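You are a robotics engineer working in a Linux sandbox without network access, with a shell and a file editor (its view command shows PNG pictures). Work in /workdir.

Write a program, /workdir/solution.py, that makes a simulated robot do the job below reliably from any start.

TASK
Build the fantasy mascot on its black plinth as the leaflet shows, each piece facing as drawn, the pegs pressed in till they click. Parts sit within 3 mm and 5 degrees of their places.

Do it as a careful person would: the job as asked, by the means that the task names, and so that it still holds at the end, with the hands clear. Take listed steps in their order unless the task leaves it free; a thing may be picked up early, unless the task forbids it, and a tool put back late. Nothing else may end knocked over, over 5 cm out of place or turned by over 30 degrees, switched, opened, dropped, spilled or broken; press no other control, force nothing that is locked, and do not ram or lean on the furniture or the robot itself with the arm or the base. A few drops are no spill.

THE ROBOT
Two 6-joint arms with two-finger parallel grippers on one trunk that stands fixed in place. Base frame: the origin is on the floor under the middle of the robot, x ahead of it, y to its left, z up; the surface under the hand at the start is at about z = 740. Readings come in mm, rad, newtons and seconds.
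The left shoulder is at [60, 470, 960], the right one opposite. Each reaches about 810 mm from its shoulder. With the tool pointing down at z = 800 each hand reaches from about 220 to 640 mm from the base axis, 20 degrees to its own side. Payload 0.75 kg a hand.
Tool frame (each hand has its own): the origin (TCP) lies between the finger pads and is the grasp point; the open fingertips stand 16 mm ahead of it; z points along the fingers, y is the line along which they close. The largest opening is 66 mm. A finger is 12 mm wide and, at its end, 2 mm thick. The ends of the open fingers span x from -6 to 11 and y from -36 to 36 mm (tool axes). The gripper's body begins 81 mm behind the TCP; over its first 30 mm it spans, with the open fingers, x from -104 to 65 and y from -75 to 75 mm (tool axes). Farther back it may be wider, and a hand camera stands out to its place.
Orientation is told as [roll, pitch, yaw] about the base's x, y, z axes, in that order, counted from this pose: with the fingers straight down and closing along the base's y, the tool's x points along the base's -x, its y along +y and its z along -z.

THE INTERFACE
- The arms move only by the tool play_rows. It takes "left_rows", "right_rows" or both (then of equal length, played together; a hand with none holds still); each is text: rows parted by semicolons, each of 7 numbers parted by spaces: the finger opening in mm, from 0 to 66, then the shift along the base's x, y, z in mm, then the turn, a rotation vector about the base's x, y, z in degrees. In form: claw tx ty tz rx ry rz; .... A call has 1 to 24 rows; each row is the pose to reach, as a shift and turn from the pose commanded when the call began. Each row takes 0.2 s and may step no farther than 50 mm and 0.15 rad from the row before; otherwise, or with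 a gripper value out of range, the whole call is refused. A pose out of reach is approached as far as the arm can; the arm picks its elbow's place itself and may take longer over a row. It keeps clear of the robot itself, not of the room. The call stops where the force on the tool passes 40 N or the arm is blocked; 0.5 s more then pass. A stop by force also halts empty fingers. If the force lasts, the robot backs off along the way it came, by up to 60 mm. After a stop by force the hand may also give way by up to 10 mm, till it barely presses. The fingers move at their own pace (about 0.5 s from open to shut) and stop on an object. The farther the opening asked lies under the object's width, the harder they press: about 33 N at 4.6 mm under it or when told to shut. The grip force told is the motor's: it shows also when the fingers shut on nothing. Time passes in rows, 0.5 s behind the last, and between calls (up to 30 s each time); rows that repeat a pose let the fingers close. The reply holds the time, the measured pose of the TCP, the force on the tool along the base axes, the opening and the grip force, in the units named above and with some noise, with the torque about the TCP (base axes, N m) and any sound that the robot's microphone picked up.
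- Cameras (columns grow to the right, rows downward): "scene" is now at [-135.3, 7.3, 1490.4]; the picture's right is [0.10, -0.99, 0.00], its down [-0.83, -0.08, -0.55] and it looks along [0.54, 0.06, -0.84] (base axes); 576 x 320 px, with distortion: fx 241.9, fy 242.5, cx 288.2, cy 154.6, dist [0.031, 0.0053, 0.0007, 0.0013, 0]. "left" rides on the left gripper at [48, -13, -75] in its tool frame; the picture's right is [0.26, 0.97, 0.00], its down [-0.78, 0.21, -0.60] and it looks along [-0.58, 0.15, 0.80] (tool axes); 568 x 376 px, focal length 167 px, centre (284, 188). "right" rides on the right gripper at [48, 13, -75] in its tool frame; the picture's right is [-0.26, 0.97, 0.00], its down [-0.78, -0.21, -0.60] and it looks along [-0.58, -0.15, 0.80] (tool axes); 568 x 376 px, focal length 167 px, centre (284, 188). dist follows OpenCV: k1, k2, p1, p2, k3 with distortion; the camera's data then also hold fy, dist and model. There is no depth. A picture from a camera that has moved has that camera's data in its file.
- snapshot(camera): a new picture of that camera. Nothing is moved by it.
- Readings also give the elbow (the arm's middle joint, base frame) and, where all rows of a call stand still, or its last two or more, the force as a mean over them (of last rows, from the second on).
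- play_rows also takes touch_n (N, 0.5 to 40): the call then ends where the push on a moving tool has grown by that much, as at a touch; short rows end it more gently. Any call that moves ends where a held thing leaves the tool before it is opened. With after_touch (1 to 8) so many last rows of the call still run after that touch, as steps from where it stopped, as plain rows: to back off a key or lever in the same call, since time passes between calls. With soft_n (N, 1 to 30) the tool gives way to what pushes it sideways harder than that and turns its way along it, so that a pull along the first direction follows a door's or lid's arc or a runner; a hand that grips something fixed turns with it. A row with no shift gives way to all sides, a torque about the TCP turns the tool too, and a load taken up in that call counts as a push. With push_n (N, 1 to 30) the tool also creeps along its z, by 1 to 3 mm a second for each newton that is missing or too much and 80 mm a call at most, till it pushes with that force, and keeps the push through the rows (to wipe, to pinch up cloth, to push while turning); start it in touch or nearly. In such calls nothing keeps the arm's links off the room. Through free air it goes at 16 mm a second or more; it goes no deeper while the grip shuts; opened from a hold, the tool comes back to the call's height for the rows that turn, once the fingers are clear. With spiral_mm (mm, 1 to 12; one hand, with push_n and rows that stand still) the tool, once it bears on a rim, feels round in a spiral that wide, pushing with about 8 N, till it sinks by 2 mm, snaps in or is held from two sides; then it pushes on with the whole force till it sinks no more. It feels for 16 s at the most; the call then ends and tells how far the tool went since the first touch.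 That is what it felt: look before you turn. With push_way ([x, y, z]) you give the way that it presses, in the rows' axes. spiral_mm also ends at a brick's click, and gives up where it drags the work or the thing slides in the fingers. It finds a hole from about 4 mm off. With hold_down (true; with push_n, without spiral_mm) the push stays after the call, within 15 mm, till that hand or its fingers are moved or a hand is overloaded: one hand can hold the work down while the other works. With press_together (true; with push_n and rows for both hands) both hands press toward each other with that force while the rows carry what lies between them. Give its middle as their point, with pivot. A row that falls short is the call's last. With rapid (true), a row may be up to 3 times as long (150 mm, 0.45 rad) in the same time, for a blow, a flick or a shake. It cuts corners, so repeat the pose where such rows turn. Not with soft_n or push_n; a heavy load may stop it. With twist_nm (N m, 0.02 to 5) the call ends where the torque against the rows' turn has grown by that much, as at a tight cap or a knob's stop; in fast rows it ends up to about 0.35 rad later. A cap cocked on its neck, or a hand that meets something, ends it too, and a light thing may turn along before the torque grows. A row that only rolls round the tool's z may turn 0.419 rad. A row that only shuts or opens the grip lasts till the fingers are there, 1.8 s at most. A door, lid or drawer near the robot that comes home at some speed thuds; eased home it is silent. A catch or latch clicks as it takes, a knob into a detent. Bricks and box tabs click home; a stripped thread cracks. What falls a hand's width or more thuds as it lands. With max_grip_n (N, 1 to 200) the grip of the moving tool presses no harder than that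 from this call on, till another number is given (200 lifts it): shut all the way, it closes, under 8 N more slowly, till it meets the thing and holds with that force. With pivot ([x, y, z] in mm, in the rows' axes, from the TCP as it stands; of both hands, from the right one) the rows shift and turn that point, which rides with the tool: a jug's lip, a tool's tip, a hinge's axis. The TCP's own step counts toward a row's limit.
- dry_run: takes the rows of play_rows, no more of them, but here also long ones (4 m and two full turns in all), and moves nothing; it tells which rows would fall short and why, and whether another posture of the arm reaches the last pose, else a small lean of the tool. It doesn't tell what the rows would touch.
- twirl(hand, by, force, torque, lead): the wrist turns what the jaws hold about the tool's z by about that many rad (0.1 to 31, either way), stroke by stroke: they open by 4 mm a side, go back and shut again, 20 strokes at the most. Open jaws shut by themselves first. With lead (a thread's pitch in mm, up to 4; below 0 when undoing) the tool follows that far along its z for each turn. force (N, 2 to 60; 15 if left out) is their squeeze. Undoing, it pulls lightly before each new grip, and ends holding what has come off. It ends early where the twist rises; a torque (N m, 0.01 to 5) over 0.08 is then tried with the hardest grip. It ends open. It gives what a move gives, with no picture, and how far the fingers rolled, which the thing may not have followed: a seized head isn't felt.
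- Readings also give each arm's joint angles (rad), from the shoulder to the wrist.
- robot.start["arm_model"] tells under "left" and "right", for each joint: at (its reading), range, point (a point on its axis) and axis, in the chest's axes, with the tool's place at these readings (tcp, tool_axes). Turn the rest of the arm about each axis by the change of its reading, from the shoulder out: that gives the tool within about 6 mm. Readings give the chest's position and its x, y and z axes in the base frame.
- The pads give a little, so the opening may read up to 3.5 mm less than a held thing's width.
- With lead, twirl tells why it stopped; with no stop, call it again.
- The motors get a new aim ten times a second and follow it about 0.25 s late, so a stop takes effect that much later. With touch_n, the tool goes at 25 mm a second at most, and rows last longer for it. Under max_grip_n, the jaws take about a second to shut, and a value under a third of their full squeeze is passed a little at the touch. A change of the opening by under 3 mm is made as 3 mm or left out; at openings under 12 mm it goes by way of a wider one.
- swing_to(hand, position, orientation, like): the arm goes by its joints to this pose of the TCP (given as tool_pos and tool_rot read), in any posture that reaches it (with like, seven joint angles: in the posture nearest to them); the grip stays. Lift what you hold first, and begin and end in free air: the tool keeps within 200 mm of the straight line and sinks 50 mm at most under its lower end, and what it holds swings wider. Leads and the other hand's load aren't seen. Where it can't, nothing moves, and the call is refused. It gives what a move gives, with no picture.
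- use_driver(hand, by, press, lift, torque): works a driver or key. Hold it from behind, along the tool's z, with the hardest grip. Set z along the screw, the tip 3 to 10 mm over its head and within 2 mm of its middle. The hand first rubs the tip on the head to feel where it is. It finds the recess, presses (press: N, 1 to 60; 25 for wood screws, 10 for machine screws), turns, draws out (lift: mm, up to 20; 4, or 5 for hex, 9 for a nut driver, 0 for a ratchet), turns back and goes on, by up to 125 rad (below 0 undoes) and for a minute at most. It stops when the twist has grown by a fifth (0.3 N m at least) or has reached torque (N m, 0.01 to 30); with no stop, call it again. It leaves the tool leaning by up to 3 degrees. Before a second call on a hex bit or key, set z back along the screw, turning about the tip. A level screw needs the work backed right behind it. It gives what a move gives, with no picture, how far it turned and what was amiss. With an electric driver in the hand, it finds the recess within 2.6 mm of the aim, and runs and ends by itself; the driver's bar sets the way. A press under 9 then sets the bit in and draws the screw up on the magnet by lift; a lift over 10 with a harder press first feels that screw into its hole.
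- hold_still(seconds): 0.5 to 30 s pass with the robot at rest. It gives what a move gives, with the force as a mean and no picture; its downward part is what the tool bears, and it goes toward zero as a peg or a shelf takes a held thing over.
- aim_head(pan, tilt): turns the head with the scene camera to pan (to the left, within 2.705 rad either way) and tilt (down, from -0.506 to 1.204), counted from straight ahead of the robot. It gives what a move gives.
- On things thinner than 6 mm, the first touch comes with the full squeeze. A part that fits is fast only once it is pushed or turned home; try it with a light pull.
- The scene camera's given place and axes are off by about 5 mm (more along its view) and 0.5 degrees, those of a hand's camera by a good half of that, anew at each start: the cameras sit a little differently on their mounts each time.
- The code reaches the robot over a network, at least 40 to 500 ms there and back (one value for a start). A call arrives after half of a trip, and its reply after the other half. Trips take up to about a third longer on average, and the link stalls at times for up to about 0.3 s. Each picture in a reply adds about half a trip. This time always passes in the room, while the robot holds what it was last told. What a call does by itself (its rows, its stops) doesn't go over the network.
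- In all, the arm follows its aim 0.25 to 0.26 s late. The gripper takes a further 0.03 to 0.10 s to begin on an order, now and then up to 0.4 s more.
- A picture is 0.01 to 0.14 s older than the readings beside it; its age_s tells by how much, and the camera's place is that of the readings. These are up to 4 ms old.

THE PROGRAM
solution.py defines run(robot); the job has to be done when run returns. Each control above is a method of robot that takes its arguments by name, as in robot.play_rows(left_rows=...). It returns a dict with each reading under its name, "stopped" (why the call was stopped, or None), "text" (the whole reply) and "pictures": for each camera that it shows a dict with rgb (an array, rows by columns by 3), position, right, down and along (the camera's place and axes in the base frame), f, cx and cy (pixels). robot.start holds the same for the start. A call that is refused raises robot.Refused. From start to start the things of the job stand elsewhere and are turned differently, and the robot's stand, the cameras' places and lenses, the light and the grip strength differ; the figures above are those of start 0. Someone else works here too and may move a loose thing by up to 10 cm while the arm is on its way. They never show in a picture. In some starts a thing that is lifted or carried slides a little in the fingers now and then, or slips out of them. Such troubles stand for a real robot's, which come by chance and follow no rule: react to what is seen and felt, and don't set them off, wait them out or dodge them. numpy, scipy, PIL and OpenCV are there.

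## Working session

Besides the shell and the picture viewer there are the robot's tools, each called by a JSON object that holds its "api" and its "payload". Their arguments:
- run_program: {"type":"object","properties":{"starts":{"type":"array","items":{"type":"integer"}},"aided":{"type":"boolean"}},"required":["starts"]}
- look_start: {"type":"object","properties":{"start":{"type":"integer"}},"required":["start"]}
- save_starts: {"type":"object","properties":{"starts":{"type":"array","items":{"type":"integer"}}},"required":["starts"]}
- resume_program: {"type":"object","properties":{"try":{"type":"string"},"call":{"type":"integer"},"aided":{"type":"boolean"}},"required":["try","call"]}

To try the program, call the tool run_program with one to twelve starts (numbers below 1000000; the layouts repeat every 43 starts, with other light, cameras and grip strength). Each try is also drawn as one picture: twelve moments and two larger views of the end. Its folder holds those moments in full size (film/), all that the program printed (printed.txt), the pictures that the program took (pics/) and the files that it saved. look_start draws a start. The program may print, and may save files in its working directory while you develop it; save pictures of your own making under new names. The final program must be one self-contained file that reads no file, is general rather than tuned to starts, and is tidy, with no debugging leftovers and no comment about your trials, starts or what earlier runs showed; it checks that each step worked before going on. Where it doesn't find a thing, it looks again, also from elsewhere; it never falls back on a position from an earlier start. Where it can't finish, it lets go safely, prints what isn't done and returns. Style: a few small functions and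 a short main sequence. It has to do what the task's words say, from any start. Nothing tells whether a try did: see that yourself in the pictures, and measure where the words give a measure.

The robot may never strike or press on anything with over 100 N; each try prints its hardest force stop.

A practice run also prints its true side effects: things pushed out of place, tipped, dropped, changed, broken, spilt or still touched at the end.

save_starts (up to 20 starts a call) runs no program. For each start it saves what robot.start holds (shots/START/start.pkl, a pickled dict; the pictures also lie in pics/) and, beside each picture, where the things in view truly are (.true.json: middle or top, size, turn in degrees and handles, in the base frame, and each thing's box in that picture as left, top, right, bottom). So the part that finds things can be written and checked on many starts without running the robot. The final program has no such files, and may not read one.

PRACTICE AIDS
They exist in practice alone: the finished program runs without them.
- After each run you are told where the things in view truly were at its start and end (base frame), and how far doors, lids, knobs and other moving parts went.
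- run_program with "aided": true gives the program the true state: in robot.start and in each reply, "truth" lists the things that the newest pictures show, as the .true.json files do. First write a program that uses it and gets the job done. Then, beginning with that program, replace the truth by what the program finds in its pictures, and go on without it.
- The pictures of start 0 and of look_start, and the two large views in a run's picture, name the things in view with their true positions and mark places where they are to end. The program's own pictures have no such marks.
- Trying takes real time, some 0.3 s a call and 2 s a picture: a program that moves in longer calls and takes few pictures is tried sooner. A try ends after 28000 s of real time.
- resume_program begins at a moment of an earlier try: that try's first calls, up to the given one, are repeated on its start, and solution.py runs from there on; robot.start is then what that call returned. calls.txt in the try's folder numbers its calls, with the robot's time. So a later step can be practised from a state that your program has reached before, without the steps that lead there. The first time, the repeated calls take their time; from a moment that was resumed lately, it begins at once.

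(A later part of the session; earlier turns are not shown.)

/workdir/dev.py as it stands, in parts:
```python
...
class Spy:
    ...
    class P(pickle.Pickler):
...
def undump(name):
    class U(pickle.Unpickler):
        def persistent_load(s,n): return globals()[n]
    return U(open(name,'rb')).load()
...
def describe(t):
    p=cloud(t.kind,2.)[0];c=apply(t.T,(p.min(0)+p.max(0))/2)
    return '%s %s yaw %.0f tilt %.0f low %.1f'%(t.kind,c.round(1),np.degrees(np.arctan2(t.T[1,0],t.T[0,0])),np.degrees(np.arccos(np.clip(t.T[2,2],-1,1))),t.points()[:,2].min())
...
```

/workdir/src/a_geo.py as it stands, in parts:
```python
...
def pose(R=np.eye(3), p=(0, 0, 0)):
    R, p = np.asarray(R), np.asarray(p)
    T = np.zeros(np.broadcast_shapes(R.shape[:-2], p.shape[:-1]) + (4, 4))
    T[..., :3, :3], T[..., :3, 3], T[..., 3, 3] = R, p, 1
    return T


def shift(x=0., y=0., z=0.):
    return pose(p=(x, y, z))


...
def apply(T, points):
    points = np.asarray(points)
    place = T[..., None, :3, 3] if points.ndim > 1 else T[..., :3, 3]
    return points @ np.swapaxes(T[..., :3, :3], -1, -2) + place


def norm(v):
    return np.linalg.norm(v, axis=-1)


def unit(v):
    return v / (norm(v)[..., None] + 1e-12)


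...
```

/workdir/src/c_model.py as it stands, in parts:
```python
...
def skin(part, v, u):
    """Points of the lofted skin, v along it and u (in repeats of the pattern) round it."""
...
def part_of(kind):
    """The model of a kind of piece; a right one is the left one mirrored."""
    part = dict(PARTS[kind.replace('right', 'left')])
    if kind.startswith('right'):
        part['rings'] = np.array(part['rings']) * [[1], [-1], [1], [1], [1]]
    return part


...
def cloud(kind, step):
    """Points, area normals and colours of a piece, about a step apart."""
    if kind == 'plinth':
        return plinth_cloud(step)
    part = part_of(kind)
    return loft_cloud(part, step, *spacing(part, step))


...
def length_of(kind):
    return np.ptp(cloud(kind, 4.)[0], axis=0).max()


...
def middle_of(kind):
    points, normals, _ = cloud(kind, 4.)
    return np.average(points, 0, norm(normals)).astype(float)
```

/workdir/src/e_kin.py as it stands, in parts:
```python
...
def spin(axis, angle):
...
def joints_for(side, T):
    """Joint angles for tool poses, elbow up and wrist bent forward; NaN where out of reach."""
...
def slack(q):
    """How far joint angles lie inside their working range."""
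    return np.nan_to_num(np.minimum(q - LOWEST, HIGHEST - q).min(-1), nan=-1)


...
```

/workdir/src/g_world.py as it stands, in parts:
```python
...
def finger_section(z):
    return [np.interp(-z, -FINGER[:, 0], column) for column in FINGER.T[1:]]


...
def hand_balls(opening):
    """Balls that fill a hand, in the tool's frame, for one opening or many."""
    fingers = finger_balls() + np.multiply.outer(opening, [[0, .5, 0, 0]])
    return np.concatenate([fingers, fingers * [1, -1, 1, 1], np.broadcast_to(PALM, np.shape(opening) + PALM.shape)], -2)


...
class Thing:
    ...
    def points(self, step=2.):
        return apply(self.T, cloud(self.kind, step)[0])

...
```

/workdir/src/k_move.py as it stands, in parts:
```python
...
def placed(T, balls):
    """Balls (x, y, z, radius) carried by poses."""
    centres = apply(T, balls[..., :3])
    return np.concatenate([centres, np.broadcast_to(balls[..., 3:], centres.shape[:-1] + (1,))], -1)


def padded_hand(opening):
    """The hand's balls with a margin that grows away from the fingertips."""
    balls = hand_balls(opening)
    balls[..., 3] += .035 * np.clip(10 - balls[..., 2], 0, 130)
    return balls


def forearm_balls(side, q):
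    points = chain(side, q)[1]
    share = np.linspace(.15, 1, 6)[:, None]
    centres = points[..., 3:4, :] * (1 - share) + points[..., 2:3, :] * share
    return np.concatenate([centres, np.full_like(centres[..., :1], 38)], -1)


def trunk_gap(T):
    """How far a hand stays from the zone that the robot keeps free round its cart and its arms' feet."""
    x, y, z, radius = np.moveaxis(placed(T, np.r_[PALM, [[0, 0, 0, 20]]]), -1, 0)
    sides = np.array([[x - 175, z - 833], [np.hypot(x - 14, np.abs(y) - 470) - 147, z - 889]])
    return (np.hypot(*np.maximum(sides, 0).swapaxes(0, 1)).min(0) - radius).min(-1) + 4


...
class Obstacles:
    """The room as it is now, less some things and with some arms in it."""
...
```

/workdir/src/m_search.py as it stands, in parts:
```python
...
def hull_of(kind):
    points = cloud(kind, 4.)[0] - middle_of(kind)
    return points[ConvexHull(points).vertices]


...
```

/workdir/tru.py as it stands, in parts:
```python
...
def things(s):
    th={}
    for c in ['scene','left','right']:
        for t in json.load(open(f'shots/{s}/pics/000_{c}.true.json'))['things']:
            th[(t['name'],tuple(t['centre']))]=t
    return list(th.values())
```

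```bash
cd /workdir && cat src/i_find.py src/m_search.py
```

```text
# ---------------------------------------------------------------- finding the plinth, the leaflet and the racks

RANDOM = np.random.default_rng(0)
REACH = np.array([[140., -635.], [800., 635.]])
LEAN = .5
# The leaflet's brightness in squares of 20 mm.
LEAFLET = ('755555655666699999999', '788767776887688868988', '888878778866899889989', '764486668646875789789',
           '734674447655876688569', '788876787667665577688', '688768876887687877888', '887887878856897989799',
           '886887578747896988699', '887886468877785787588', '676678877788766567778', '886888833688860122007',
           '864888852588832222217', '874788842388850122107', '766778866777775555557')


def upright(places, z):
    """Poses for rows of x, y and yaw."""
    places = np.asarray(places, float)
    return pose(spin(2, places[..., 2]), np.concatenate([places[..., :2], np.full_like(places[..., :1], z)], -1))


def likeness(view, image, points, values, poses):
    """Correlation of a flat pattern with the picture; the image's last channel tells where it may be used."""
    scores = []
    for i in range(0, len(poses), 2000):
        seen = view.sample(image, apply(poses[i:i + 2000], points))
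        seen, used = seen[..., :-1], seen[..., -1:]
        a, b = ((c - (c * used).sum(1, keepdims=True) / (used.sum(1, keepdims=True) + 1)) * used for c in (seen, values))
        total = (a * b).sum((1, 2)) / np.sqrt((a * a).sum((1, 2)) * (b * b).sum((1, 2)) + 1)
        scores.append(total * np.sqrt(used.mean((1, 2))))
    return np.concatenate(scores)


def find_flat(view, points, values, z, low, high, count):
    """The best pose of a pattern that stands at height z, within bounds on x, y and yaw, and its score."""
    image = view.level(1) if values.shape[1] == 3 else view.level(1).mean(2)
    sigma = 6 * view.f / max(view.project(np.r_[np.add(low, high)[:2] / 2, z])[1], 100)
    free = view.front(view.world.things) > 100
    image = np.dstack([blur(image, max(sigma - .7, .5)), free]).astype(np.float32)
    places = RANDOM.uniform(low, high, (count, 3))
    for spread in (1, .6, .3, .15, 0):
        scores = likeness(view, image, points, values.astype(np.float32), upright(places, z))
        best = places[np.argsort(-scores)[:40]]
        places = np.r_[best, np.repeat(best, 12, 0) + RANDOM.normal(size=(480, 3)) * spread * np.array([8, 8, .08])]
    return upright(best[0], z), scores.max()


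def find_plinth(view, near=None):
    points, _, colours = cloud('plinth', 9.)
    if near is None:
        return find_flat(view, points, colours, DECK, [*REACH[0], -np.pi], [*REACH[1], np.pi], 40000)
    place, leeway = np.r_[near[:2, 3], np.arctan2(near[1, 0], near[0, 0])], np.array([60, 60, .2])
    return find_flat(view, points, colours, DECK, place - leeway, place + leeway, 800)


def find_leaflet(view):
    """The pose of the leaflet's lower edge, with x leading away from its face."""
    up, left = np.mgrid[290:0:-20, 200:-201:-20].reshape(2, -1)
    points = np.c_[up * np.sin(LEAN), left, up * np.cos(LEAN)]
    values = 25. * np.array([list(row) for row in LEAFLET], int).reshape(-1, 1)
    return find_flat(view, points, values, TABLE + 2, [400, -500, -.5], [1000, 500, .5], 20000)


def leaflet_corners(T):
    profile = np.array([[-6, 0, -5], [200, 0, -5], [305 * np.sin(LEAN) - 6, 0, 272], [200, 0, 272]])
    return apply(T, np.r_[profile + [0, 218, 0], profile - [0, 218, 0]])


def table_grid(step, z):
    x, y = np.mgrid[REACH[0, 0]:REACH[1, 0]:step, REACH[0, 1]:REACH[1, 1]:step]
    return np.dstack([x, y, np.full_like(x, z)])


def vivid(image):
    hue, saturation, value = cv2.split(cv2.cvtColor(image, cv2.COLOR_RGB2HSV))
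    least = np.where((hue > 20) & (hue < 55), .6, .3)
    return ((saturation > least) & (saturation * value > 20)).astype(np.uint8)


def wooden(image):
    hue, saturation, value = cv2.split(cv2.cvtColor(image, cv2.COLOR_RGB2HSV))
    return (hue > 18) & (hue < 46) & (saturation > .17) & (saturation < .58) & (value > 60)


def find_racks(views):
    """Outlines of the areas at the racks' height that are wood in the pictures."""
    grid = table_grid(2., DECK)
    wood, other = np.zeros((2,) + grid.shape[:2], np.float32)
    for view in views:
        image = blur(view.level(1), 1)
        free = (view.front(view.world.things) > 100) & (grow(vivid(image), 3) == 0)
        shares = view.sample(np.dstack([wooden(image) & free, free]).astype(np.float32), grid)
        shares *= (view.project(grid)[1] > 50)[..., None]
        wood, other = wood + shares[..., 0], other + shares[..., 1] - shares[..., 0]
    mask = ((wood > 1.5) & (other < .25 * wood)).astype(np.uint8)
    mask = grow(shrink(shrink(grow(mask, 5), 5), 9), 9)
    racks = []
    for contour in cv2.findContours(mask, cv2.RETR_EXTERNAL, cv2.CHAIN_APPROX_NONE)[0]:
        if cv2.contourArea(contour) > 2500:
            corners = cv2.boxPoints(cv2.minAreaRect(contour))[:, ::-1] * 2 + REACH[0]
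            racks.append(np.c_[corners, [DECK] * 4])
    return racks


# ---------------------------------------------------------------- calibration

Sighting = namedtuple('Sighting', 'view thing seen whiten')


def sighting(view, thing, grains=(3, 3, 1, 1)):
    """A thing's pose in one camera's frame, with the matrix that scales its errors; None if it doesn't match."""
    before = thing.T
    result = fit([[thing]], [view], [(20, .2)], grains, sway=(.35, .002))
    seen, thing.T = inv(view.C) @ thing.T, before
    if result.misfit[0] < .35 and result.pixels[0] > 300:
        to_middle = adjoint(inv(result.frames[0]) @ view.C @ seen)
        return Sighting(view, thing, seen, np.linalg.inv(np.linalg.cholesky(result.covariance[:6, :6])) @ to_middle)


def calibrate(world, sightings):
    """Finds the joint offsets, camera mounts and poses of things that agree best with the sightings."""
    things = list(dict.fromkeys(s.thing for s in sightings))
    starts = [thing.T for thing in things]
    expected = np.tile([.015] * 3 + [.035] * 3 + [1.8] * 3 + [.004] * 3, 2)

    def errors(x):
        for arm, values in zip(world.arms, (x[:24] * expected).reshape(2, 2, 6)):
            arm.offset, arm.mount = values
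        for thing, T, step in zip(things, starts, x[24:].reshape(-1, 6) * [1, 1, 1, .01, .01, .01]):
            thing.T = T @ step_pose(step)
        out = [x[:24], (world.plinth.T[2] - [0, 0, 1, DECK])[[0, 1, 3]] / [.005, .005, 2]]
        for s in sightings:
            s.view.recalibrate()
            error = s.whiten @ step_of(inv(s.view.C @ s.seen) @ s.thing.T)
            out.append(error / (1 + error @ error / 40) ** .25)
        return np.concatenate(out)

    known = np.concatenate([np.r_[arm.offset, arm.mount] for arm in world.arms]) / expected
    result = least_squares(errors, np.r_[known, np.zeros(6 * len(things))], method='lm', ftol=1e-4)
    return norm(errors(result.x)[27:].reshape(-1, 6))
# ---------------------------------------------------------------- finding the pieces

PAINTS = ('purple', 'pink', 'yellow', 'orange', 'teal', 'green', 'red', 'blue')
STOCK = {'front leg': 2, 'hind leg': 2, 'spine': 5}
# Ground colour, size of its patch and kinds, in the order of the search.
SORTS = (('teal', 30, ['body']), ('green', 18, ['head']), ('pink', 18, ['left wing', 'right wing']),
         ('yellow', 14, ['neck']), ('orange', 14, ['hind leg']), ('pink', 14, ['tail']), ('purple', 14, ['front leg']),
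         ('orange', 10, ['flame']), ('yellow', 8, ['spine']), ('blue', 10, ['left ear', 'right ear']),
         ('red', 10, ['left horn', 'right horn']))


def lacking(world, kind):
    return STOCK.get(kind, 1) - sum(thing.kind == kind for thing in world.things)


def tint(colours):
    """Colours without their brightness."""
    colours = np.asarray(colours, np.float32)
    return colours / (colours.sum(-1, keepdims=True) + 20)


class Mask:
    """What a view shows of coloured things that are not yet accounted for."""

    def __init__(self, view):
        world = view.world
        self.view, self.front = view, view.front(world.things)
        self.open = self.front.copy()
        for thing in world.things[1:]:
            self.account_for(thing)
        painted = [box((-98, 60), (-33, 33), [0])]
        eye = apply(inv(world.plinth.T), view.C[:3, 3])
        painted += [box([np.sign(eye[0]) * 105], (-57, 57), (2, -24))] * int(abs(eye[0]) > 105)
        painted += [box((-107, 107), [np.sign(eye[1]) * 55], (2, -24))] * int(abs(eye[1]) > 55)
        for corners in [apply(world.plinth.T, area) for area in painted] + [leaflet_corners(world.leaflet)]:
            view.fill(self.open, corners, 0)
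        image = view.level(1)
        mask = vivid(blur(image, .6))
        self.paint = shrink(grow(mask, 5), 5)
        self.paint[mask > 0] = norm(tint(image[mask > 0])[:, None] - tint([COLOUR[p] for p in PAINTS])).argmin(1) + 2

    def account_for(self, thing):
        depth = np.full_like(self.front, 1e4)
        self.view.cover(depth, thing)
        self.open[depth < 1e4] = 0
        np.minimum(self.front, depth, out=self.front)

    def shows(self, points):
        """Which points lie in the open, and the paint that shows there: 0 for none, 1 for a dull one."""
        uv, depth = self.view.project(points)
        h, w = self.open.shape
        u, v = np.moveaxis(np.clip(uv.round(), 0, [w - 1, h - 1]).astype(int), -1, 0)
        return (depth > 30) & (u % (w - 1) > 0) & (v % (h - 1) > 0) & (self.open[v, u] > depth - 3), self.paint[v, u]

    def maps(self):
        """The distance from the patches with its slope, and their tints."""
        patches, mask = np.minimum(self.paint, 1), (self.paint > 1).astype(np.float32)
        outside, inside = (cv2.distanceTransform(m, cv2.DIST_L2, 3) for m in (1 - patches, patches))
        gap = blur(outside - inside + patches - .5, .8)
        tints = tint(blur(self.view.level(1) * mask[..., None], 2) / (blur(mask, 2)[..., None] + .01))
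        return np.dstack([gap, *np.gradient(gap)[::-1]]).astype(np.float32), tints


def paint_shares(masks, points):
    """For points in the room, how well the views agree that they are coloured, and on which paint."""
    hits = np.zeros((len(points), len(PAINTS) + 2), np.float32)
    for mask in masks:
        rays = mask.view.C[:3, 3] - points
        i = np.flatnonzero(norm(rays) < np.minimum(420, 2 * rays[:, 2]))
        seen, paint = mask.shows(points[i])
        hits[i[seen], paint[seen]] += 1
    looks = hits.sum(1) + .3
    return (looks > 2) * (1 - (hits[:, 0] + .3) / looks), hits[:, 2:] / looks[:, None]


def find_clutter(world, masks):
    """Points that are coloured in nearly all views and that have support."""
    points, grid = [], table_grid(3., TABLE)
    heights = np.min([(grid @ planes[:, :3].T + planes[:, 3]).max(-1) for planes in world.blocks()], 0)
    support, decks = heights > 5, heights < 5
    for z in range(745, 860, 7):
        grid[..., 2] = z
        tested = support | decks if DECK < z < DECK + 15 else support & (~decks | (z > DECK))
        solid = np.zeros(grid.shape[:2], np.uint8)
        solid[tested] = paint_shares(masks, grid[tested])[0] > .6
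        points.append(grid[solid > 0])
        support = support if z < 750 else grow(solid, 7) > 0
    return np.vstack(points)


def densest(points, shares, size):
    """The middle of the strongest patch of about a size among weighted points, and its strength."""
    if not shares.any():
        return None, 0
    picks = points[RANDOM.choice(len(points), 150, p=shares / shares.sum())]
    for _ in range(3):
        pull = np.exp(-cdist(picks, points[shares > 0], 'sqeuclidean') / (2 * size ** 2)) * shares[shares > 0]
        picks = pull @ points[shares > 0] / (pull.sum(1, keepdims=True) + 1e-9)
    return picks[pull.sum(1).argmax()], pull.sum(1).max()


@lru_cache
def sketch(kind):
    """A few rings of points round a piece's middle, their normals and their mean tints."""
    part = part_of(kind)
    grid = skin(part, np.linspace(0, 1, 28)[:, None], np.linspace(0, part['repeats'], 25)[None] - part['repeats'] / 48)
    points, normals = (a.reshape(27, 24, 3)[[0, 3, 6, 9, 13, 17, 20, 23, 26], ::2].reshape(-1, 3) for a in facets(grid))
    fine, _, colours = cloud(kind, 1.5)
    near = cKDTree(fine).query(points, 40)[1]
    coloured = vivid(colours[None])[0][near][..., None]
    tints = tint((colours[near] * coloured).sum(1) / (coloured.sum(1) + .01))
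    return (points - middle_of(kind)).astype(np.float32), unit(normals).astype(np.float32), tints


@lru_cache
def hull_of(kind):
    points = cloud(kind, 4.)[0] - middle_of(kind)
    return points[ConvexHull(points).vertices]


@lru_cache
def rest_attitudes(kind):
    """Orientations in which a piece can lie or stand."""
    faces = ConvexHull(hull_of(kind)).equations
    ups = [UP]
    for down in faces[np.argsort(-faces[:, 3]), :3]:
        if len(ups) < 6 and max(np.array(ups) @ -down) < .8:
            ups.append(-down)
    lying = [Rotation.align_vectors([UP], [up])[0].as_matrix() for up in ups]
    return (spin(2, np.arange(16) * np.pi / 8)[:, None] @ np.array(lying)).reshape(-1, 3, 3)


def trace(kind, masks, maps, R, p, level):
    """How badly poses of a piece's middle match the coloured patches, and steps toward a better match."""
    points, normals, tints = sketch(kind)
    arms, normals = (a @ np.swapaxes(R, 1, 2).astype(np.float32) for a in (points, normals))
    costs, rows = 0, []
    for mask, (gaps, colours) in zip(masks, maps):
        C = mask.view.C.astype(np.float32)
        rays = arms + (p - C[:3, 3])[:, None].astype(np.float32)
        X = rays @ C[:3, :3]
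        facing = ((rays * normals).sum(2) < 0).reshape(-1, 9, 12)
        rim = (facing & ~(np.roll(facing, 1, 2) & np.roll(facing, -1, 2))).reshape(X.shape[:2])
        depth = np.maximum(X[..., 2:], 5)
        uv = (X[..., :2] / depth * mask.view.f + mask.view.centre - .5).astype(np.float32)
        gap, front, colour = (cv2.remap(a, uv, None, cv2.INTER_LINEAR) for a in (gaps, mask.open, colours))
        seen, slope, gap = front > X[..., 2] - 3, gap[..., 1:], gap[..., 0] * depth[..., 0] / mask.view.f
        gap = np.where(gap > 0, gap, np.minimum(gap + .7, 0) * rim)
        off = np.minimum(((colour - tints) ** 2).sum(2) * 120, 6) * facing.reshape(gap.shape)
        costs += np.where(seen, np.clip(gap, -4, 7) ** 2 + off, 6).mean(1) / len(masks)
        slope = np.dstack([slope, -(slope * X[..., :2] / depth).sum(2)]) @ C[:3, :3].T
        trust = seen * (rim | (gap > 0)) / np.sqrt(1 + (gap / np.where(gap > 0, 6, 3)) ** 2)
        rows.append(np.dstack([slope, np.cross(arms, slope), gap]) * trust[..., None])
    rows = np.concatenate(rows, 1).astype(np.float32)
    H = np.swapaxes(rows, 1, 2) @ rows
    damping = weight(.5, 1 / length_of(kind)) + np.diag([0, 0, 0, 1e9, 1e9, 0]) * level
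    return costs, -np.linalg.solve(H[:, :6, :6] + damping, H[:, :6, 6:])[..., 0]


def guesses(kind, masks, maps, place, level):
    """Poses of a piece near a place that match the patches; with level, only poses of rest."""
    R = rest_attitudes(kind) if level else np.r_[rest_attitudes(kind), Rotation.random(70, RANDOM).as_matrix()]
    p = place + RANDOM.normal(size=(len(R), 3)) * length_of(kind) * .04
    for breadth in (100, 100, 50, 30, 20, 12, 4) if level else (170, 170, 100, 70, 50, 40, 30, 25, 20, 8):
        lowest = p[:, 2] + (R[:, 2] @ hull_of(kind).T).min(1)
        p[:, 2] += np.clip(lowest, TABLE - 2, DECK + 2) - lowest
        costs, steps = trace(kind, masks, maps, R, p, level)
        order, best = np.argsort(costs), []
        while len(order) and len(best) < breadth:
            best.append(order[0])
            order = order[(R[order] * R[order[0]]).sum((1, 2)) < 1 + 2 * np.cos(.35)]
        R, p = turn(1.3 * steps[best, 3:]) @ R[best], p[best] + 1.3 * steps[best, :3]
    return pose(R, p - R @ middle_of(kind))[costs[best] < min(1.5 * costs.min() + 1.5, 8)]


def best_views(masks, place, count):
    """The masks that show a place best: unhidden, near and from different sides; and how near each one is worth."""
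    around = place + box((-20, 0, 20), (-20, 0, 20), (4, 14))
    rays = place - np.array([mask.view.C[:3, 3] for mask in masks])
    worth = np.array([mask.shows(around)[0].mean() ** 2 for mask in masks]) / norm(rays)
    chosen = {}
    while len(chosen) < count and worth.max() > 4e-4:
        chosen[masks[worth.argmax()]] = 1 / worth.max()
        worth = worth * np.minimum(norm(unit(rays) - unit(rays[worth.argmax()])) * 2.5, 1)
    return chosen


def stands_out(thing, masks):
    """Whether a piece rests on something and covers patches that nothing else accounts for."""
    points = apply(thing.T, sketch(thing.kind)[0] * .85 + middle_of(thing.kind))
    shares = [np.mean(np.logical_and(*mask.shows(points))) for mask in masks]
    thing.shares = np.round(shares, 2)  # DEV
    return TABLE - 6 < thing.points(4.)[:, 2].min() < DECK + 5 and max(shares) > .6


def twin(thing):
    """The mirrored kind of piece, lying as nearly as it can like this one."""
    side, name = thing.kind.split()
    flat = np.linalg.svd(sketch(thing.kind)[0], full_matrices=False)[2][2]
    mirror = pose(np.eye(3) - 2 * np.outer(flat, flat), 2 * flat * (flat @ middle_of(thing.kind)))
    return Thing(('left ' if side == 'right' else 'right ') + name, thing.T @ mirror @ np.diag([1, -1, 1, 1]))


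def identify(kinds, masks, place):
    """The piece of one of these kinds that best explains the patch at a place; None if none does."""
    views, fronts, maps = zip(*[(mask.view, mask.front, mask.maps()) for mask in masks])
    things = [Thing(kind, T) for kind in kinds for level in (True, False)
              for T in guesses(kind, masks, maps, place, level)]
    grain = 1 + length_of(kinds[0]) / 80
    for grains, kept in (([1.2] * 3, 3), ([1.2, 1, .8], 1), ([1.2, 1.2, 1, 1, .8, .8], 1)):
        misfits = np.array([fit([[thing]], views, [(10, .3)], grain * np.array(grains), (1.8, .006), fronts).misfit[0]
                            + (not stands_out(thing, masks)) for thing in things])
        say('   ', place.round(), [(things[i].kind, round(float(misfits[i]), 2)) for i in np.argsort(misfits)[:3]]) if kept == 1 else 0  # DEV
        things = [things[i] for i in np.argsort(misfits)[:kept] if misfits[i] < min(.85, misfits.min() + .25)]
        if len(things) == 1 and len(kinds) == 2 and len(grains) == 3:
            things.append(twin(things[0]))
    return things[0] if things and misfits.min() < .4 else None


def look_closely(world, masks, place, size, count=3):
    """Takes pictures of a place till there are enough near ones, and returns the best masks of it."""
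    near = 125 + 2.5 * size
    for _ in range(count):
        good = [mask for mask, worth in best_views(masks, place, count).items() if worth < 1.25 * near]
        if len(good) < count and world.robot:
            sights = [unit(place - mask.view.C[:3, 3]) for mask in good]
            view = look_at(world, world.arms, place, (near - 25, near), sights)
            masks += [Mask(view)] if view else []
    return list(best_views(masks, place, 4))


def take_stock(world, views):
    """Finds the pieces that the world lacks, the large ones first."""
    masks = [Mask(view) for view in views]
    world.clutter = find_clutter(world, masks)
    for paint, size, kinds in 2 * SORTS:
        tried = [np.zeros(3)]
        while any(lacking(world, kind) for kind in kinds) and len(tried) < 4 + STOCK.get(kinds[0], len(kinds)):
            solid, shares = paint_shares(masks, world.clutter)
            world.clutter, shares = world.clutter[solid > .5], shares[solid > .5, PAINTS.index(paint)]
            place, strength = densest(world.clutter, shares * (cdist(world.clutter, tried).min(1) > 1.5 * size), size)
            if strength < 2:
                break
            tried.append(place)
            chosen = look_closely(world, masks, place, size)
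            say(paint, round(strength, 1), np.round(list(best_views(masks, place, 4).values())))  # DEV
            thing = chosen and identify([kind for kind in kinds if lacking(world, kind)], chosen, place)
            if thing:
                world.things.append(thing)
                world.clutter = world.clutter[cKDTree(thing.points()).query(world.clutter)[0] > 6]
                for mask in masks:
                    mask.account_for(thing)
```

```bash
cd /workdir && cp src/n_grasp.py bak/n_grasp_v1.py && cat > src/n_grasp.py <<'EOF'
# ---------------------------------------------------------------- ways to hold a piece

PAD_MIDDLE = 4.3


class Grasps(namedtuple('Grasps', 'G width opening cost')):
    """Poses of the tool in a piece's frame, the widths held, the openings to come and go with, and their drawbacks."""

    def take(self, chosen):
        return Grasps(*(field[chosen] for field in self))

    def plus(self, cost):
        return self._replace(cost=self.cost + cost).take(np.isfinite(cost))

    def varied(self, count):
        """The best grasps, no two of them alike."""
        marks = np.c_[self.G[:, :3, 3] / 7, self.G[:, :3, :3].reshape(-1, 9) / .45]
        order, chosen = np.argsort(self.cost), []
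        while len(order) and len(chosen) < count:
            chosen.append(order[0])
            order = order[norm(marks[order] - marks[order[0]]) > 1]
        return self.take(np.array(chosen, int))


def stations(kind):
    """Frames along a piece and its pegs: z runs along it, y is a line for the fingers to close on."""
    part = part_of(kind)
    line = skin(part, np.linspace(0, 1, 200)[:, None], np.array([0, .5]) * part['repeats']).mean(1)
    length = np.r_[0, np.cumsum(norm(np.diff(line, axis=0)))]
    frames = []
    for i in np.searchsorted(length, np.arange(4, length[-1] - 4, 3 + length[-1] / 25)):
        along = unit(line[i + 1] - line[i - 1])
        for axis in [along] + [UP] * int(.5 < along[2] < .97):
            frames += list(pose(Rotation.align_vectors([axis], [UP])[0].as_matrix() @ spin(2, np.arange(12) * np.pi / 12), line[i]))
    for x, y, root, tip, _ in part.get('pegs', ()):
        frames += [pose(spin(2, k * np.pi / 2), [x, y, z]) for k in range(2) for z in np.linspace(root, tip, 9)[4:7]]
    return frames


def pad_spots(margin):
    """Points (x, how far it lies back, z) of a finger's inner face, with a margin round it."""
    z = np.r_[16 + margin, 14, 12, 10, 8, 6, 4, 1, -2, -6:-60:-5]
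    x0, x1, back, _ = finger_section(z)
    return np.vstack([np.c_[x0 - margin + (x1 - x0 + 2 * margin) * k, back, z] for k in np.linspace(0, 1, 7)])


def relief(points, cell, places):
    """How far points stand out along +y and along -y at places (x, z)."""
    size = int(240 / cell)
    u, v = np.clip(points[:, ::2] / cell + size / 2 + .5, 0, size - 1).astype(int).T
    maps = np.full((2, size * size), -9, np.float32)
    for side, image in zip((1, -1), maps):
        np.maximum.at(image, v * size + u, side * points[:, 1].astype(np.float32))
    places = (places / cell + size / 2).astype(np.float32)
    return np.array([cv2.remap(image.reshape(size, size), places, None, cv2.INTER_LINEAR) for image in maps])


@lru_cache
def grasps_of(kind):
    """All grasps in which the pads meet a piece squarely."""
    step = 2. if length_of(kind) > 150 else 1.
    angles, depths = np.array(list(product(np.arange(24) * np.pi / 12, (13, 10.5, 7, 2)))).T
    tools = pose(spin(1, angles)) @ pose(p=np.c_[-PAD_MIDDLE + 0 * depths, 0 * depths, -depths])
    spots = np.r_[pad_spots(0), pad_spots(2.5)]
    places, found = apply(tools, spots)[..., ::2], []
    for frame in stations(kind):
        heights = relief(apply(inv(frame), cloud(kind, step)[0]), 1.3 * step, places)
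        pad, around = np.split(heights - spots[:, 1], 2, 2)
        reach = pad.max(2)
        shares = np.maximum(pad - reach[..., None] + .4, 0)
        touch = shares @ pad_spots(0) / shares.sum(2, keepdims=True)
        width, middle = reach.sum(0), (reach[0] - reach[1]) / 2
        passage = 2 * np.maximum(heights[0].max(1) - middle, heights[1].max(1) + middle)
        cost = (np.maximum(around.max(2) - reach, 0) ** 2).sum(0) + (norm(touch[0] - touch[1]) / (2 + width / 8)) ** 2
        cost += (np.maximum(np.abs(touch[..., 2].mean(0) - 3) - 4, 0) / 7) ** 2 + (np.maximum(8 - width, 0) / 3) ** 2
        G = frame @ tools @ pose(p=np.outer(middle, [0, 1, 0]))
        found.append([a[(cost < 3) & (passage < 62)] for a in (G, width, passage, cost)])
    grasps = Grasps(*(np.concatenate(a) for a in zip(*found)))
    tips = apply(inv(grasps.G), hull_of(kind)[::3] + middle_of(kind))
    grasps = grasps.take(~((tips[..., 2] < -60) & (np.abs(tips[..., 0]) < 70)).any(1))
    flipped = grasps._replace(G=grasps.G @ pose(spin(2, np.pi), [2 * PAD_MIDDLE, 0, 0]))
    return Grasps(*(np.concatenate(pair) for pair in zip(grasps, flipped)))
EOF
cat > tg.py <<'EOF'
from dev import *
for k in list(PARTS)+['right wing']:
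    t=time.time();g=grasps_of(k);dt=time.time()-t
    y=np.abs(g.G[:,:3,1]);c=apply(g.G,np.array([4.3,0,8]))
    print(k,len(g.cost),'%.1f s'%dt,'cost pct',np.percentile(g.cost,[1,10,50]).round(2))
    for nm,m in (('x',y[:,0]>.9),('y',y[:,1]>.9)):
        if m.any():
            ax=0 if k in('body','head') else 2
            zs=np.round(c[m,ax]/10)*10
            print('   ',nm,' '.join('%d:%.1f/%.0f'%(z,np.percentile(g.cost[m][zs==z],10),np.median(g.width[m][zs==z])) for z in np.unique(zs)))
EOF
timeout 300 python3 tg.py
```

```text
front leg 16636 0.2 s cost pct [0.   0.06 1.26]
    x -10:0.0/28 0:0.0/29 10:0.0/28 20:0.5/24 30:0.4/18 40:0.0/21 50:0.0/22 60:0.0/23 70:0.0/22
    y -10:0.0/16 0:0.0/17 10:0.0/17 20:0.2/15 30:0.3/15 40:0.1/17 50:0.2/18 60:0.0/17 70:0.0/16
hind leg 9060 0.2 s cost pct [0.   0.05 1.24]
    x -10:0.0/34 0:0.2/34 10:0.6/33 20:0.8/32 30:1.4/38 40:0.6/39 50:0.5/39 60:0.9/39 70:0.6/37
    y -10:0.0/17 0:0.0/18 10:0.0/18 20:0.1/17 30:0.0/19 40:0.0/19 50:0.2/20 60:0.0/19 70:0.0/18
body 4192 0.3 s cost pct [0.09 0.79 1.81]
    y -80:1.3/43 -70:0.9/51 -60:1.1/55 -50:0.9/58 -40:1.0/59 -30:0.8/58 -20:0.4/58 -10:0.3/58 0:0.3/58 10:0.4/58 20:0.7/58 30:0.6/58 40:0.7/57 50:0.7/59 60:0.7/57 70:0.5/51 80:0.9/45
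spine 12166 0.1 s cost pct [0.03 0.35 1.72]
    x -20:1.6/6 -10:0.2/12 0:0.3/15 10:0.4/15 20:0.5/13
    y -20:1.2/5 -10:0.1/6 0:0.0/8 10:0.1/9 20:0.1/8 30:0.4/7
tail 20512 0.2 s cost pct [0.   0.15 1.11]
    x -20:1.2/8 -10:0.2/8 0:1.2/15 10:1.7/14 30:1.9/16 40:0.7/16 50:0.8/16 60:0.2/16 70:0.0/15 80:1.3/6
    y -20:1.2/8 -10:0.2/8 0:0.1/15 10:0.0/16 20:0.0/17 30:0.0/17 40:0.1/17 50:0.3/16 60:0.2/16 70:0.0/15 80:0.0/6
flame 11552 0.1 s cost pct [0.   0.19 1.64]
    x 0:0.2/26 10:0.2/27 20:0.1/26 30:0.6/24
    y 0:0.0/15 10:0.0/15 20:0.0/15 30:0.0/14 40:0.4/11 50:1.0/8
neck 17926 0.2 s cost pct [0.   0.08 1.09]
    x -20:1.2/8 -10:0.2/8 0:0.7/35 10:0.5/37 20:0.8/36 30:0.3/22 40:0.4/22 50:0.1/20
    y -20:1.2/8 -10:0.2/8 0:0.0/40 10:0.0/41 20:0.0/41 30:0.2/38 40:0.2/22 50:0.0/20
head 18370 0.3 s cost pct [0.01 0.25 1.44]
    y -40:0.9/27 -30:0.9/30 -20:1.2/38 -10:0.8/44 0:0.2/48 10:0.0/50 20:0.1/50 30:0.1/49 40:0.3/47
left horn 15564 0.2 s cost pct [0.02 0.3  1.31]
    x -20:1.6/6 -10:0.2/6 0:0.0/11 10:0.0/11 20:0.5/10 30:0.7/9
    y -20:1.6/6 -10:0.5/6 0:0.6/11 10:0.3/11 20:0.4/10 30:0.3/8 40:0.9/6 50:1.9/5
left ear 4680 0.2 s cost pct [0.51 1.04 2.07]
    x -20:1.6/6 -10:1.0/6 0:1.6/9 10:0.9/9 20:1.8/8 30:2.2/7 40:2.6/6
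    y -20:1.6/6 -10:1.0/6 0:1.4/14 10:1.1/17
left wing 3608 0.5 s cost pct [0.39 0.91 1.98]
    x -20:1.3/7 -10:0.4/7 10:1.1/44 20:1.7/45 30:0.9/50 40:0.8/52 50:1.4/52 70:2.3/59 80:2.9/54
    y -20:1.3/7 -10:0.5/7 0:0.2/8 10:0.5/9 20:1.5/9 30:1.9/8 40:2.3/9 80:2.5/6 90:2.5/5
right wing 3624 0.5 s cost pct [0.39 0.92 1.98]
    x -20:1.3/7 -10:0.4/7 10:1.5/45 20:1.6/45 30:1.0/50 40:0.8/52 50:1.4/52 70:2.2/59
    y -20:1.3/7 -10:0.5/7 0:0.2/8 10:0.5/9 20:1.5/9 30:1.9/8 40:2.3/9 80:2.4/6 90:2.5/5
```

```bash
cd /workdir && python3 - <<'EOF'
s=open('src/n_grasp.py').read()
s=s.replace("'G width opening cost'","'G width passage cost'").replace("the openings to come and go with","the widths that the fingers pass")
a=s.index("    line = skin(part");b=s.index("    for x, y, root, tip")
s=s[:a]+'''    rings = skin(part, np.linspace(0, 1, 200)[:, None], np.arange(4) * part['repeats'] / 4)
    line, wide = rings[:, ::2].mean(1), max(rings[100, :2] - rings[100, 2:], key=norm)
    length = np.r_[0, np.cumsum(norm(np.diff(line, axis=0)))]
    frames = []
    for i in np.searchsorted(length, np.arange(4, length[-1] - 4, 3 + length[-1] / 25)):
        along = unit(line[i + 1] - line[i - 1])
        for z in [along] + [UP] * int(.5 < along[2] < .97):
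            y = unit(np.cross(z, wide))
            frames += list(pose(np.c_[np.cross(y, z), y, z] @ spin(2, np.arange(12) * np.pi / 12), line[i]))
'''+s[b:]
open('src/n_grasp.py','w').write(s)
EOF
cat > src/o_plan.py <<'EOF'
# ---------------------------------------------------------------- planning the way of a piece

BACK, RISE, HAND_OVER = 42., 30., 2.5
PLAYS = np.array([8., 5.5, 3.])
Seat = namedtuple('Seat', 'kind host place')
# The leaflet's steps: each piece with the one that it sits on, and its place on that.
SEATS = [Seat(*row) for row in (
    *[(kind, 'plinth', (x, y, 0)) for kind, x in (('front leg', -44), ('hind leg', 42)) for y in (-17, 17)],
    ('body', 'plinth', (0, 0, 87.1)),
    *[('spine', 'body', (-30.5 + 19 * k, 0, z)) for k, z in enumerate((31.7, 34.6, 36.9, 37, 33.4))],
    ('tail', 'body', (66, 0, 27.2)), ('flame', 'tail', (23.9, 0, 64.7)),
    ('neck', 'body', (-58, 0, 28.2)), ('head', 'neck', (-26, 0, 58.6)),
    ('left horn', 'head', (5.5, -10, 21)), ('right horn', 'head', (5.5, 10, 21)),
    ('left ear', 'head', (29.3, -12, 21.7)), ('right ear', 'head', (29.3, 12, 21.7)),
    ('left wing', 'body', (-20.4, -17, 29.9)), ('right wing', 'body', (-20.4, 17, 29.9)))]
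# Where a piece's joint lies in its own frame, if not at the origin.
JOINTS = {'body': (0, 0, -28.6), 'head': (14.3, 0, -18.8)}


def host_of(world, seat):
    return next(thing for thing in world.things if thing.kind == seat.host)


def goal_of(world, seat):
    return host_of(world, seat).T @ shift(*seat.place)


def short_of(value, plenty, least, scale):
    """The drawback of a value that is less than plenty; infinite under the least."""
    return np.where(value >= least, (np.maximum(plenty - value, 0) / scale) ** 2, np.inf)


def strain(arm, grasps, T, floor=TABLE):
    """The drawback of the postures in which an arm comes to a piece at T, holds it and raises it."""
    tools = T @ grasps.G
    q = joints_for(arm.side, np.array([tools, tools @ shift(z=-BACK), shift(z=RISE) @ tools]))
    tips = tools[:, 2] @ [PAD_MIDDLE, 0, 16, 1] - np.abs(tools[:, 2, :2] * np.c_[3.5 + 0 * grasps.width, grasps.passage / 2 + 6]).sum(1)
    return short_of(slack(q).min(0), .25, 0, .15) + short_of(tips - floor, 1.5, 0, 2)


def crowding(obstacles, arm, grasps, T, floor=TABLE, care=1.):
    """The drawback of the lack of room round a hand at a piece, and the best opening to come or go with."""
    tools = T @ grasps.G
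    lane = tools @ pose(p=np.outer([0, -12, -BACK], UP))[:, None]
    openings = np.clip(grasps.passage + 2 * PLAYS[:, None], 12, 66)
    shut = obstacles.gaps(placed(pose(p=np.outer([0, RISE / 2], UP))[:, None] @ tools, padded_hand(grasps.width)), 5, floor - 4)
    gaps = np.array([obstacles.gaps(placed(lane, padded_hand(opening)), 5, floor - 4).min(0) for opening in openings])
    costs = short_of(np.minimum(gaps, shut.min(0)), 5, 0, 2.8) + care * short_of(openings - grasps.passage, 16, 0, 9)
    rest = np.minimum(obstacles.gaps(forearm_balls(arm.side, joints_for(arm.side, tools)), 25), 4 * trunk_gap(tools))
    return costs.min(0) + short_of(rest, 25, 5, 20), openings[costs.argmin(0), np.arange(len(tools))]


def leverage(kind, grasps):
    """The drawback of pressing a piece in from beside its joint or from far above it."""
    lever = apply(grasps.G, np.array([PAD_MIDDLE, 0, 8])) - JOINTS.get(kind, 0)
    return (norm(lever[:, :2]) / (35 if kind == 'body' else 12)) ** 2 + (lever[:, 2] / 90) ** 2


def seatable(obstacles, arm, kind, grasps, goal, count):
    """Those grasps in which an arm can seat a piece, with the drawbacks of that added."""
    grasps = grasps.plus(strain(arm, grasps, goal) + leverage(kind, grasps)).varied(count)
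    return grasps.plus(crowding(obstacles, arm, grasps, goal, care=.3)[0]) if len(grasps.cost) else grasps


def clash(givers, takers):
    """For each pair of grasps, the drawback of both hands holding the piece at once."""
    def fingers(grasps):
        spans = [placed(grasps.G, hand_balls(opening)) for opening in (grasps.width, grasps.passage + 10)]
        return np.concatenate([spans[0], spans[1][:, :-len(PALM)]], 1).astype(np.float32)
    facing = givers.G[:, :3, 2] @ takers.G[:, :3, 2].T
    gaps, others = np.full(facing.shape, -1.), fingers(takers)
    for i, balls in enumerate(fingers(givers)):
        chosen = others[facing[i] < .5]
        between = cdist(chosen.reshape(-1, 4)[:, :3], balls[:, :3]) - balls[:, 3]
        gaps[i, facing[i] < .5] = (between.min(1).reshape(chosen.shape[:2]) - chosen[..., 3]).min(1)
    return short_of(gaps, 6, 1, 3.5) + short_of(-facing, 0, -.5, .5)


def takers(obstacles, arm, kind, goal, hand_overs):
    """The grasps with which an arm may take over a piece, with the drawbacks of all that follows."""
    grasps = grasps_of(kind)
    found = seatable(obstacles, arm, kind, grasps, goal, 250).varied(40)
    if hand_overs > 1:
        found = join(found, passed_on(grasps.varied(150), takers(obstacles, arm.other, kind, goal, 1)).varied(40))
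    return found.plus(np.full(len(found.cost), HAND_OVER))


def passed_on(grasps, following):
    return grasps.plus((clash(grasps, following) + following.cost).min(1, initial=np.inf))


def join(*lists):
    return Grasps(*(np.concatenate(fields) for fields in zip(*lists)))


def floor_of(thing):
    """The table's height at a piece."""
    low = thing.points()[:, 2].min()
    return low if low < TABLE + 3 else TABLE


def plan_picks(world, thing, goal):
    """Ways to pick a piece up, each as its drawback, the arm and the grasp."""
    obstacles, floor, plans = Obstacles(world, [thing]), floor_of(thing), []
    for hand_overs, arm in product((0, 1, 2), world.arms):
        if min([plan[0] for plan in plans], default=np.inf) < hand_overs * HAND_OVER + 1.5:
            break
        grasps = grasps_of(thing.kind)
        grasps = grasps.plus(strain(arm, grasps, thing.T, floor))
        if hand_overs == 0:
            grasps = seatable(obstacles, arm, thing.kind, grasps, goal, 200)
        grasps = grasps.varied(200)
        if len(grasps.cost):
            grasps = grasps.plus(crowding(obstacles, arm, grasps, thing.T, floor)[0]).varied(30)
        if hand_overs and len(grasps.cost):
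            grasps = passed_on(grasps, takers(obstacles, arm.other, thing.kind, goal, hand_overs))
        plans += [(grasps.cost[i], arm, grasps.take([i]), hand_overs) for i in np.argsort(grasps.cost)[:4]]
    return sorted(plans, key=lambda plan: plan[0])
EOF
sed -i 's/    return Grasps(\*(np.concatenate(pair) for pair in zip(grasps, flipped)))/    return join(grasps, flipped)/; s/    grasps = Grasps(\*(np.concatenate(a) for a in zip(\*found)))/    grasps = join(*found)/' src/n_grasp.py
cat > tp.py <<'EOF'
# plan statistics on saved worlds
from dev import *
for run in sys.argv[1:]:
    w=undump(f'runs/{run}/survey.pkl')[0];print(run,len(w.things),describe(w.plinth));t0=time.time();out=[]
    for seat in SEATS:
        c=[t for t in w.things if t.kind==seat.kind and not t.seated]
        if not c: out.append(seat.kind+' MISSING');t=Thing(seat.kind,np.eye(4));w.things.append(t)
        else:
            t=c[0];P=plan_picks(w,t,goal_of(w,seat))
            out.append('%s %s'%(seat.kind,'%s%d %.1f'%(P[0][1].name[0],P[0][3],P[0][0]) if P else 'NONE'))
        t.T=goal_of(w,seat);t.seated=True
    print('   ',', '.join(out),'%.0f s'%(time.time()-t0))
EOF
timeout 550 python3 tp.py 016_start8 017_start5 017_start9 017_start17
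```

```text
016_start8 21 plinth [368.8 -64.2 762. ] yaw -91 tilt 0 low 761.8
    front leg l1 3.1, front leg r1 3.5, hind leg r0 3.9, hind leg l1 6.7, body l0 1.5, spine r0 1.4, spine r0 1.1, spine r0 0.5, spine r0 1.0, spine r0 0.8, tail l1 4.3, flame r1 3.6, neck l0 2.9, head l0 2.2, left horn r0 2.9, right horn r1 4.2, left ear r2 8.4, right ear r1 5.0, left wing r1 7.7, right wing r2 15.2 29 s
017_start5 20 plinth [478.9 -17.  761.4] yaw 45 tilt 0 low 761.2
    front leg l0 2.5, front leg l0 6.4, hind leg l0 2.0, hind leg MISSING, body l0 7.1, spine r0 0.9, spine r0 0.6, spine r0 0.6, spine r0 0.5, spine r0 1.0, tail l0 4.7, flame r1 6.1, neck l1 3.9, head l0 2.7, left horn NONE, right horn NONE, left ear r1 4.9, right ear r1 5.3, left wing r2 21.6, right wing r1 7.4 11 s
017_start9 21 plinth [367.3 -17.5 760.4] yaw 8 tilt 0 low 760.1
    front leg l1 8.4, front leg l0 0.4, hind leg l0 1.6, hind leg l1 3.3, body l0 1.7, spine r0 0.7, spine r0 0.5, spine r0 0.5, spine r0 0.5, spine r0 0.6, tail l0 3.2, flame NONE, neck l1 3.0, head l0 0.0, left horn r0 1.2, right horn r1 3.7, left ear r1 5.0, right ear r1 6.7, left wing r2 9.4, right wing NONE 16 s
017_start17 17 plinth [455.   78.8 763.6] yaw -86 tilt 0 low 763.3
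    front leg MISSING, front leg MISSING, hind leg l1 3.2, hind leg l1 3.5, body l0 1.3, spine r0 2.1, spine r0 1.2, spine r0 0.6, spine r0 1.8, spine MISSING, tail NONE, flame NONE, neck l0 0.1, head l0 0.3, left horn MISSING, right horn r1 3.6, left ear l1 4.9, right ear r1 4.9, left wing NONE, right wing r2 14.9 11 s
```

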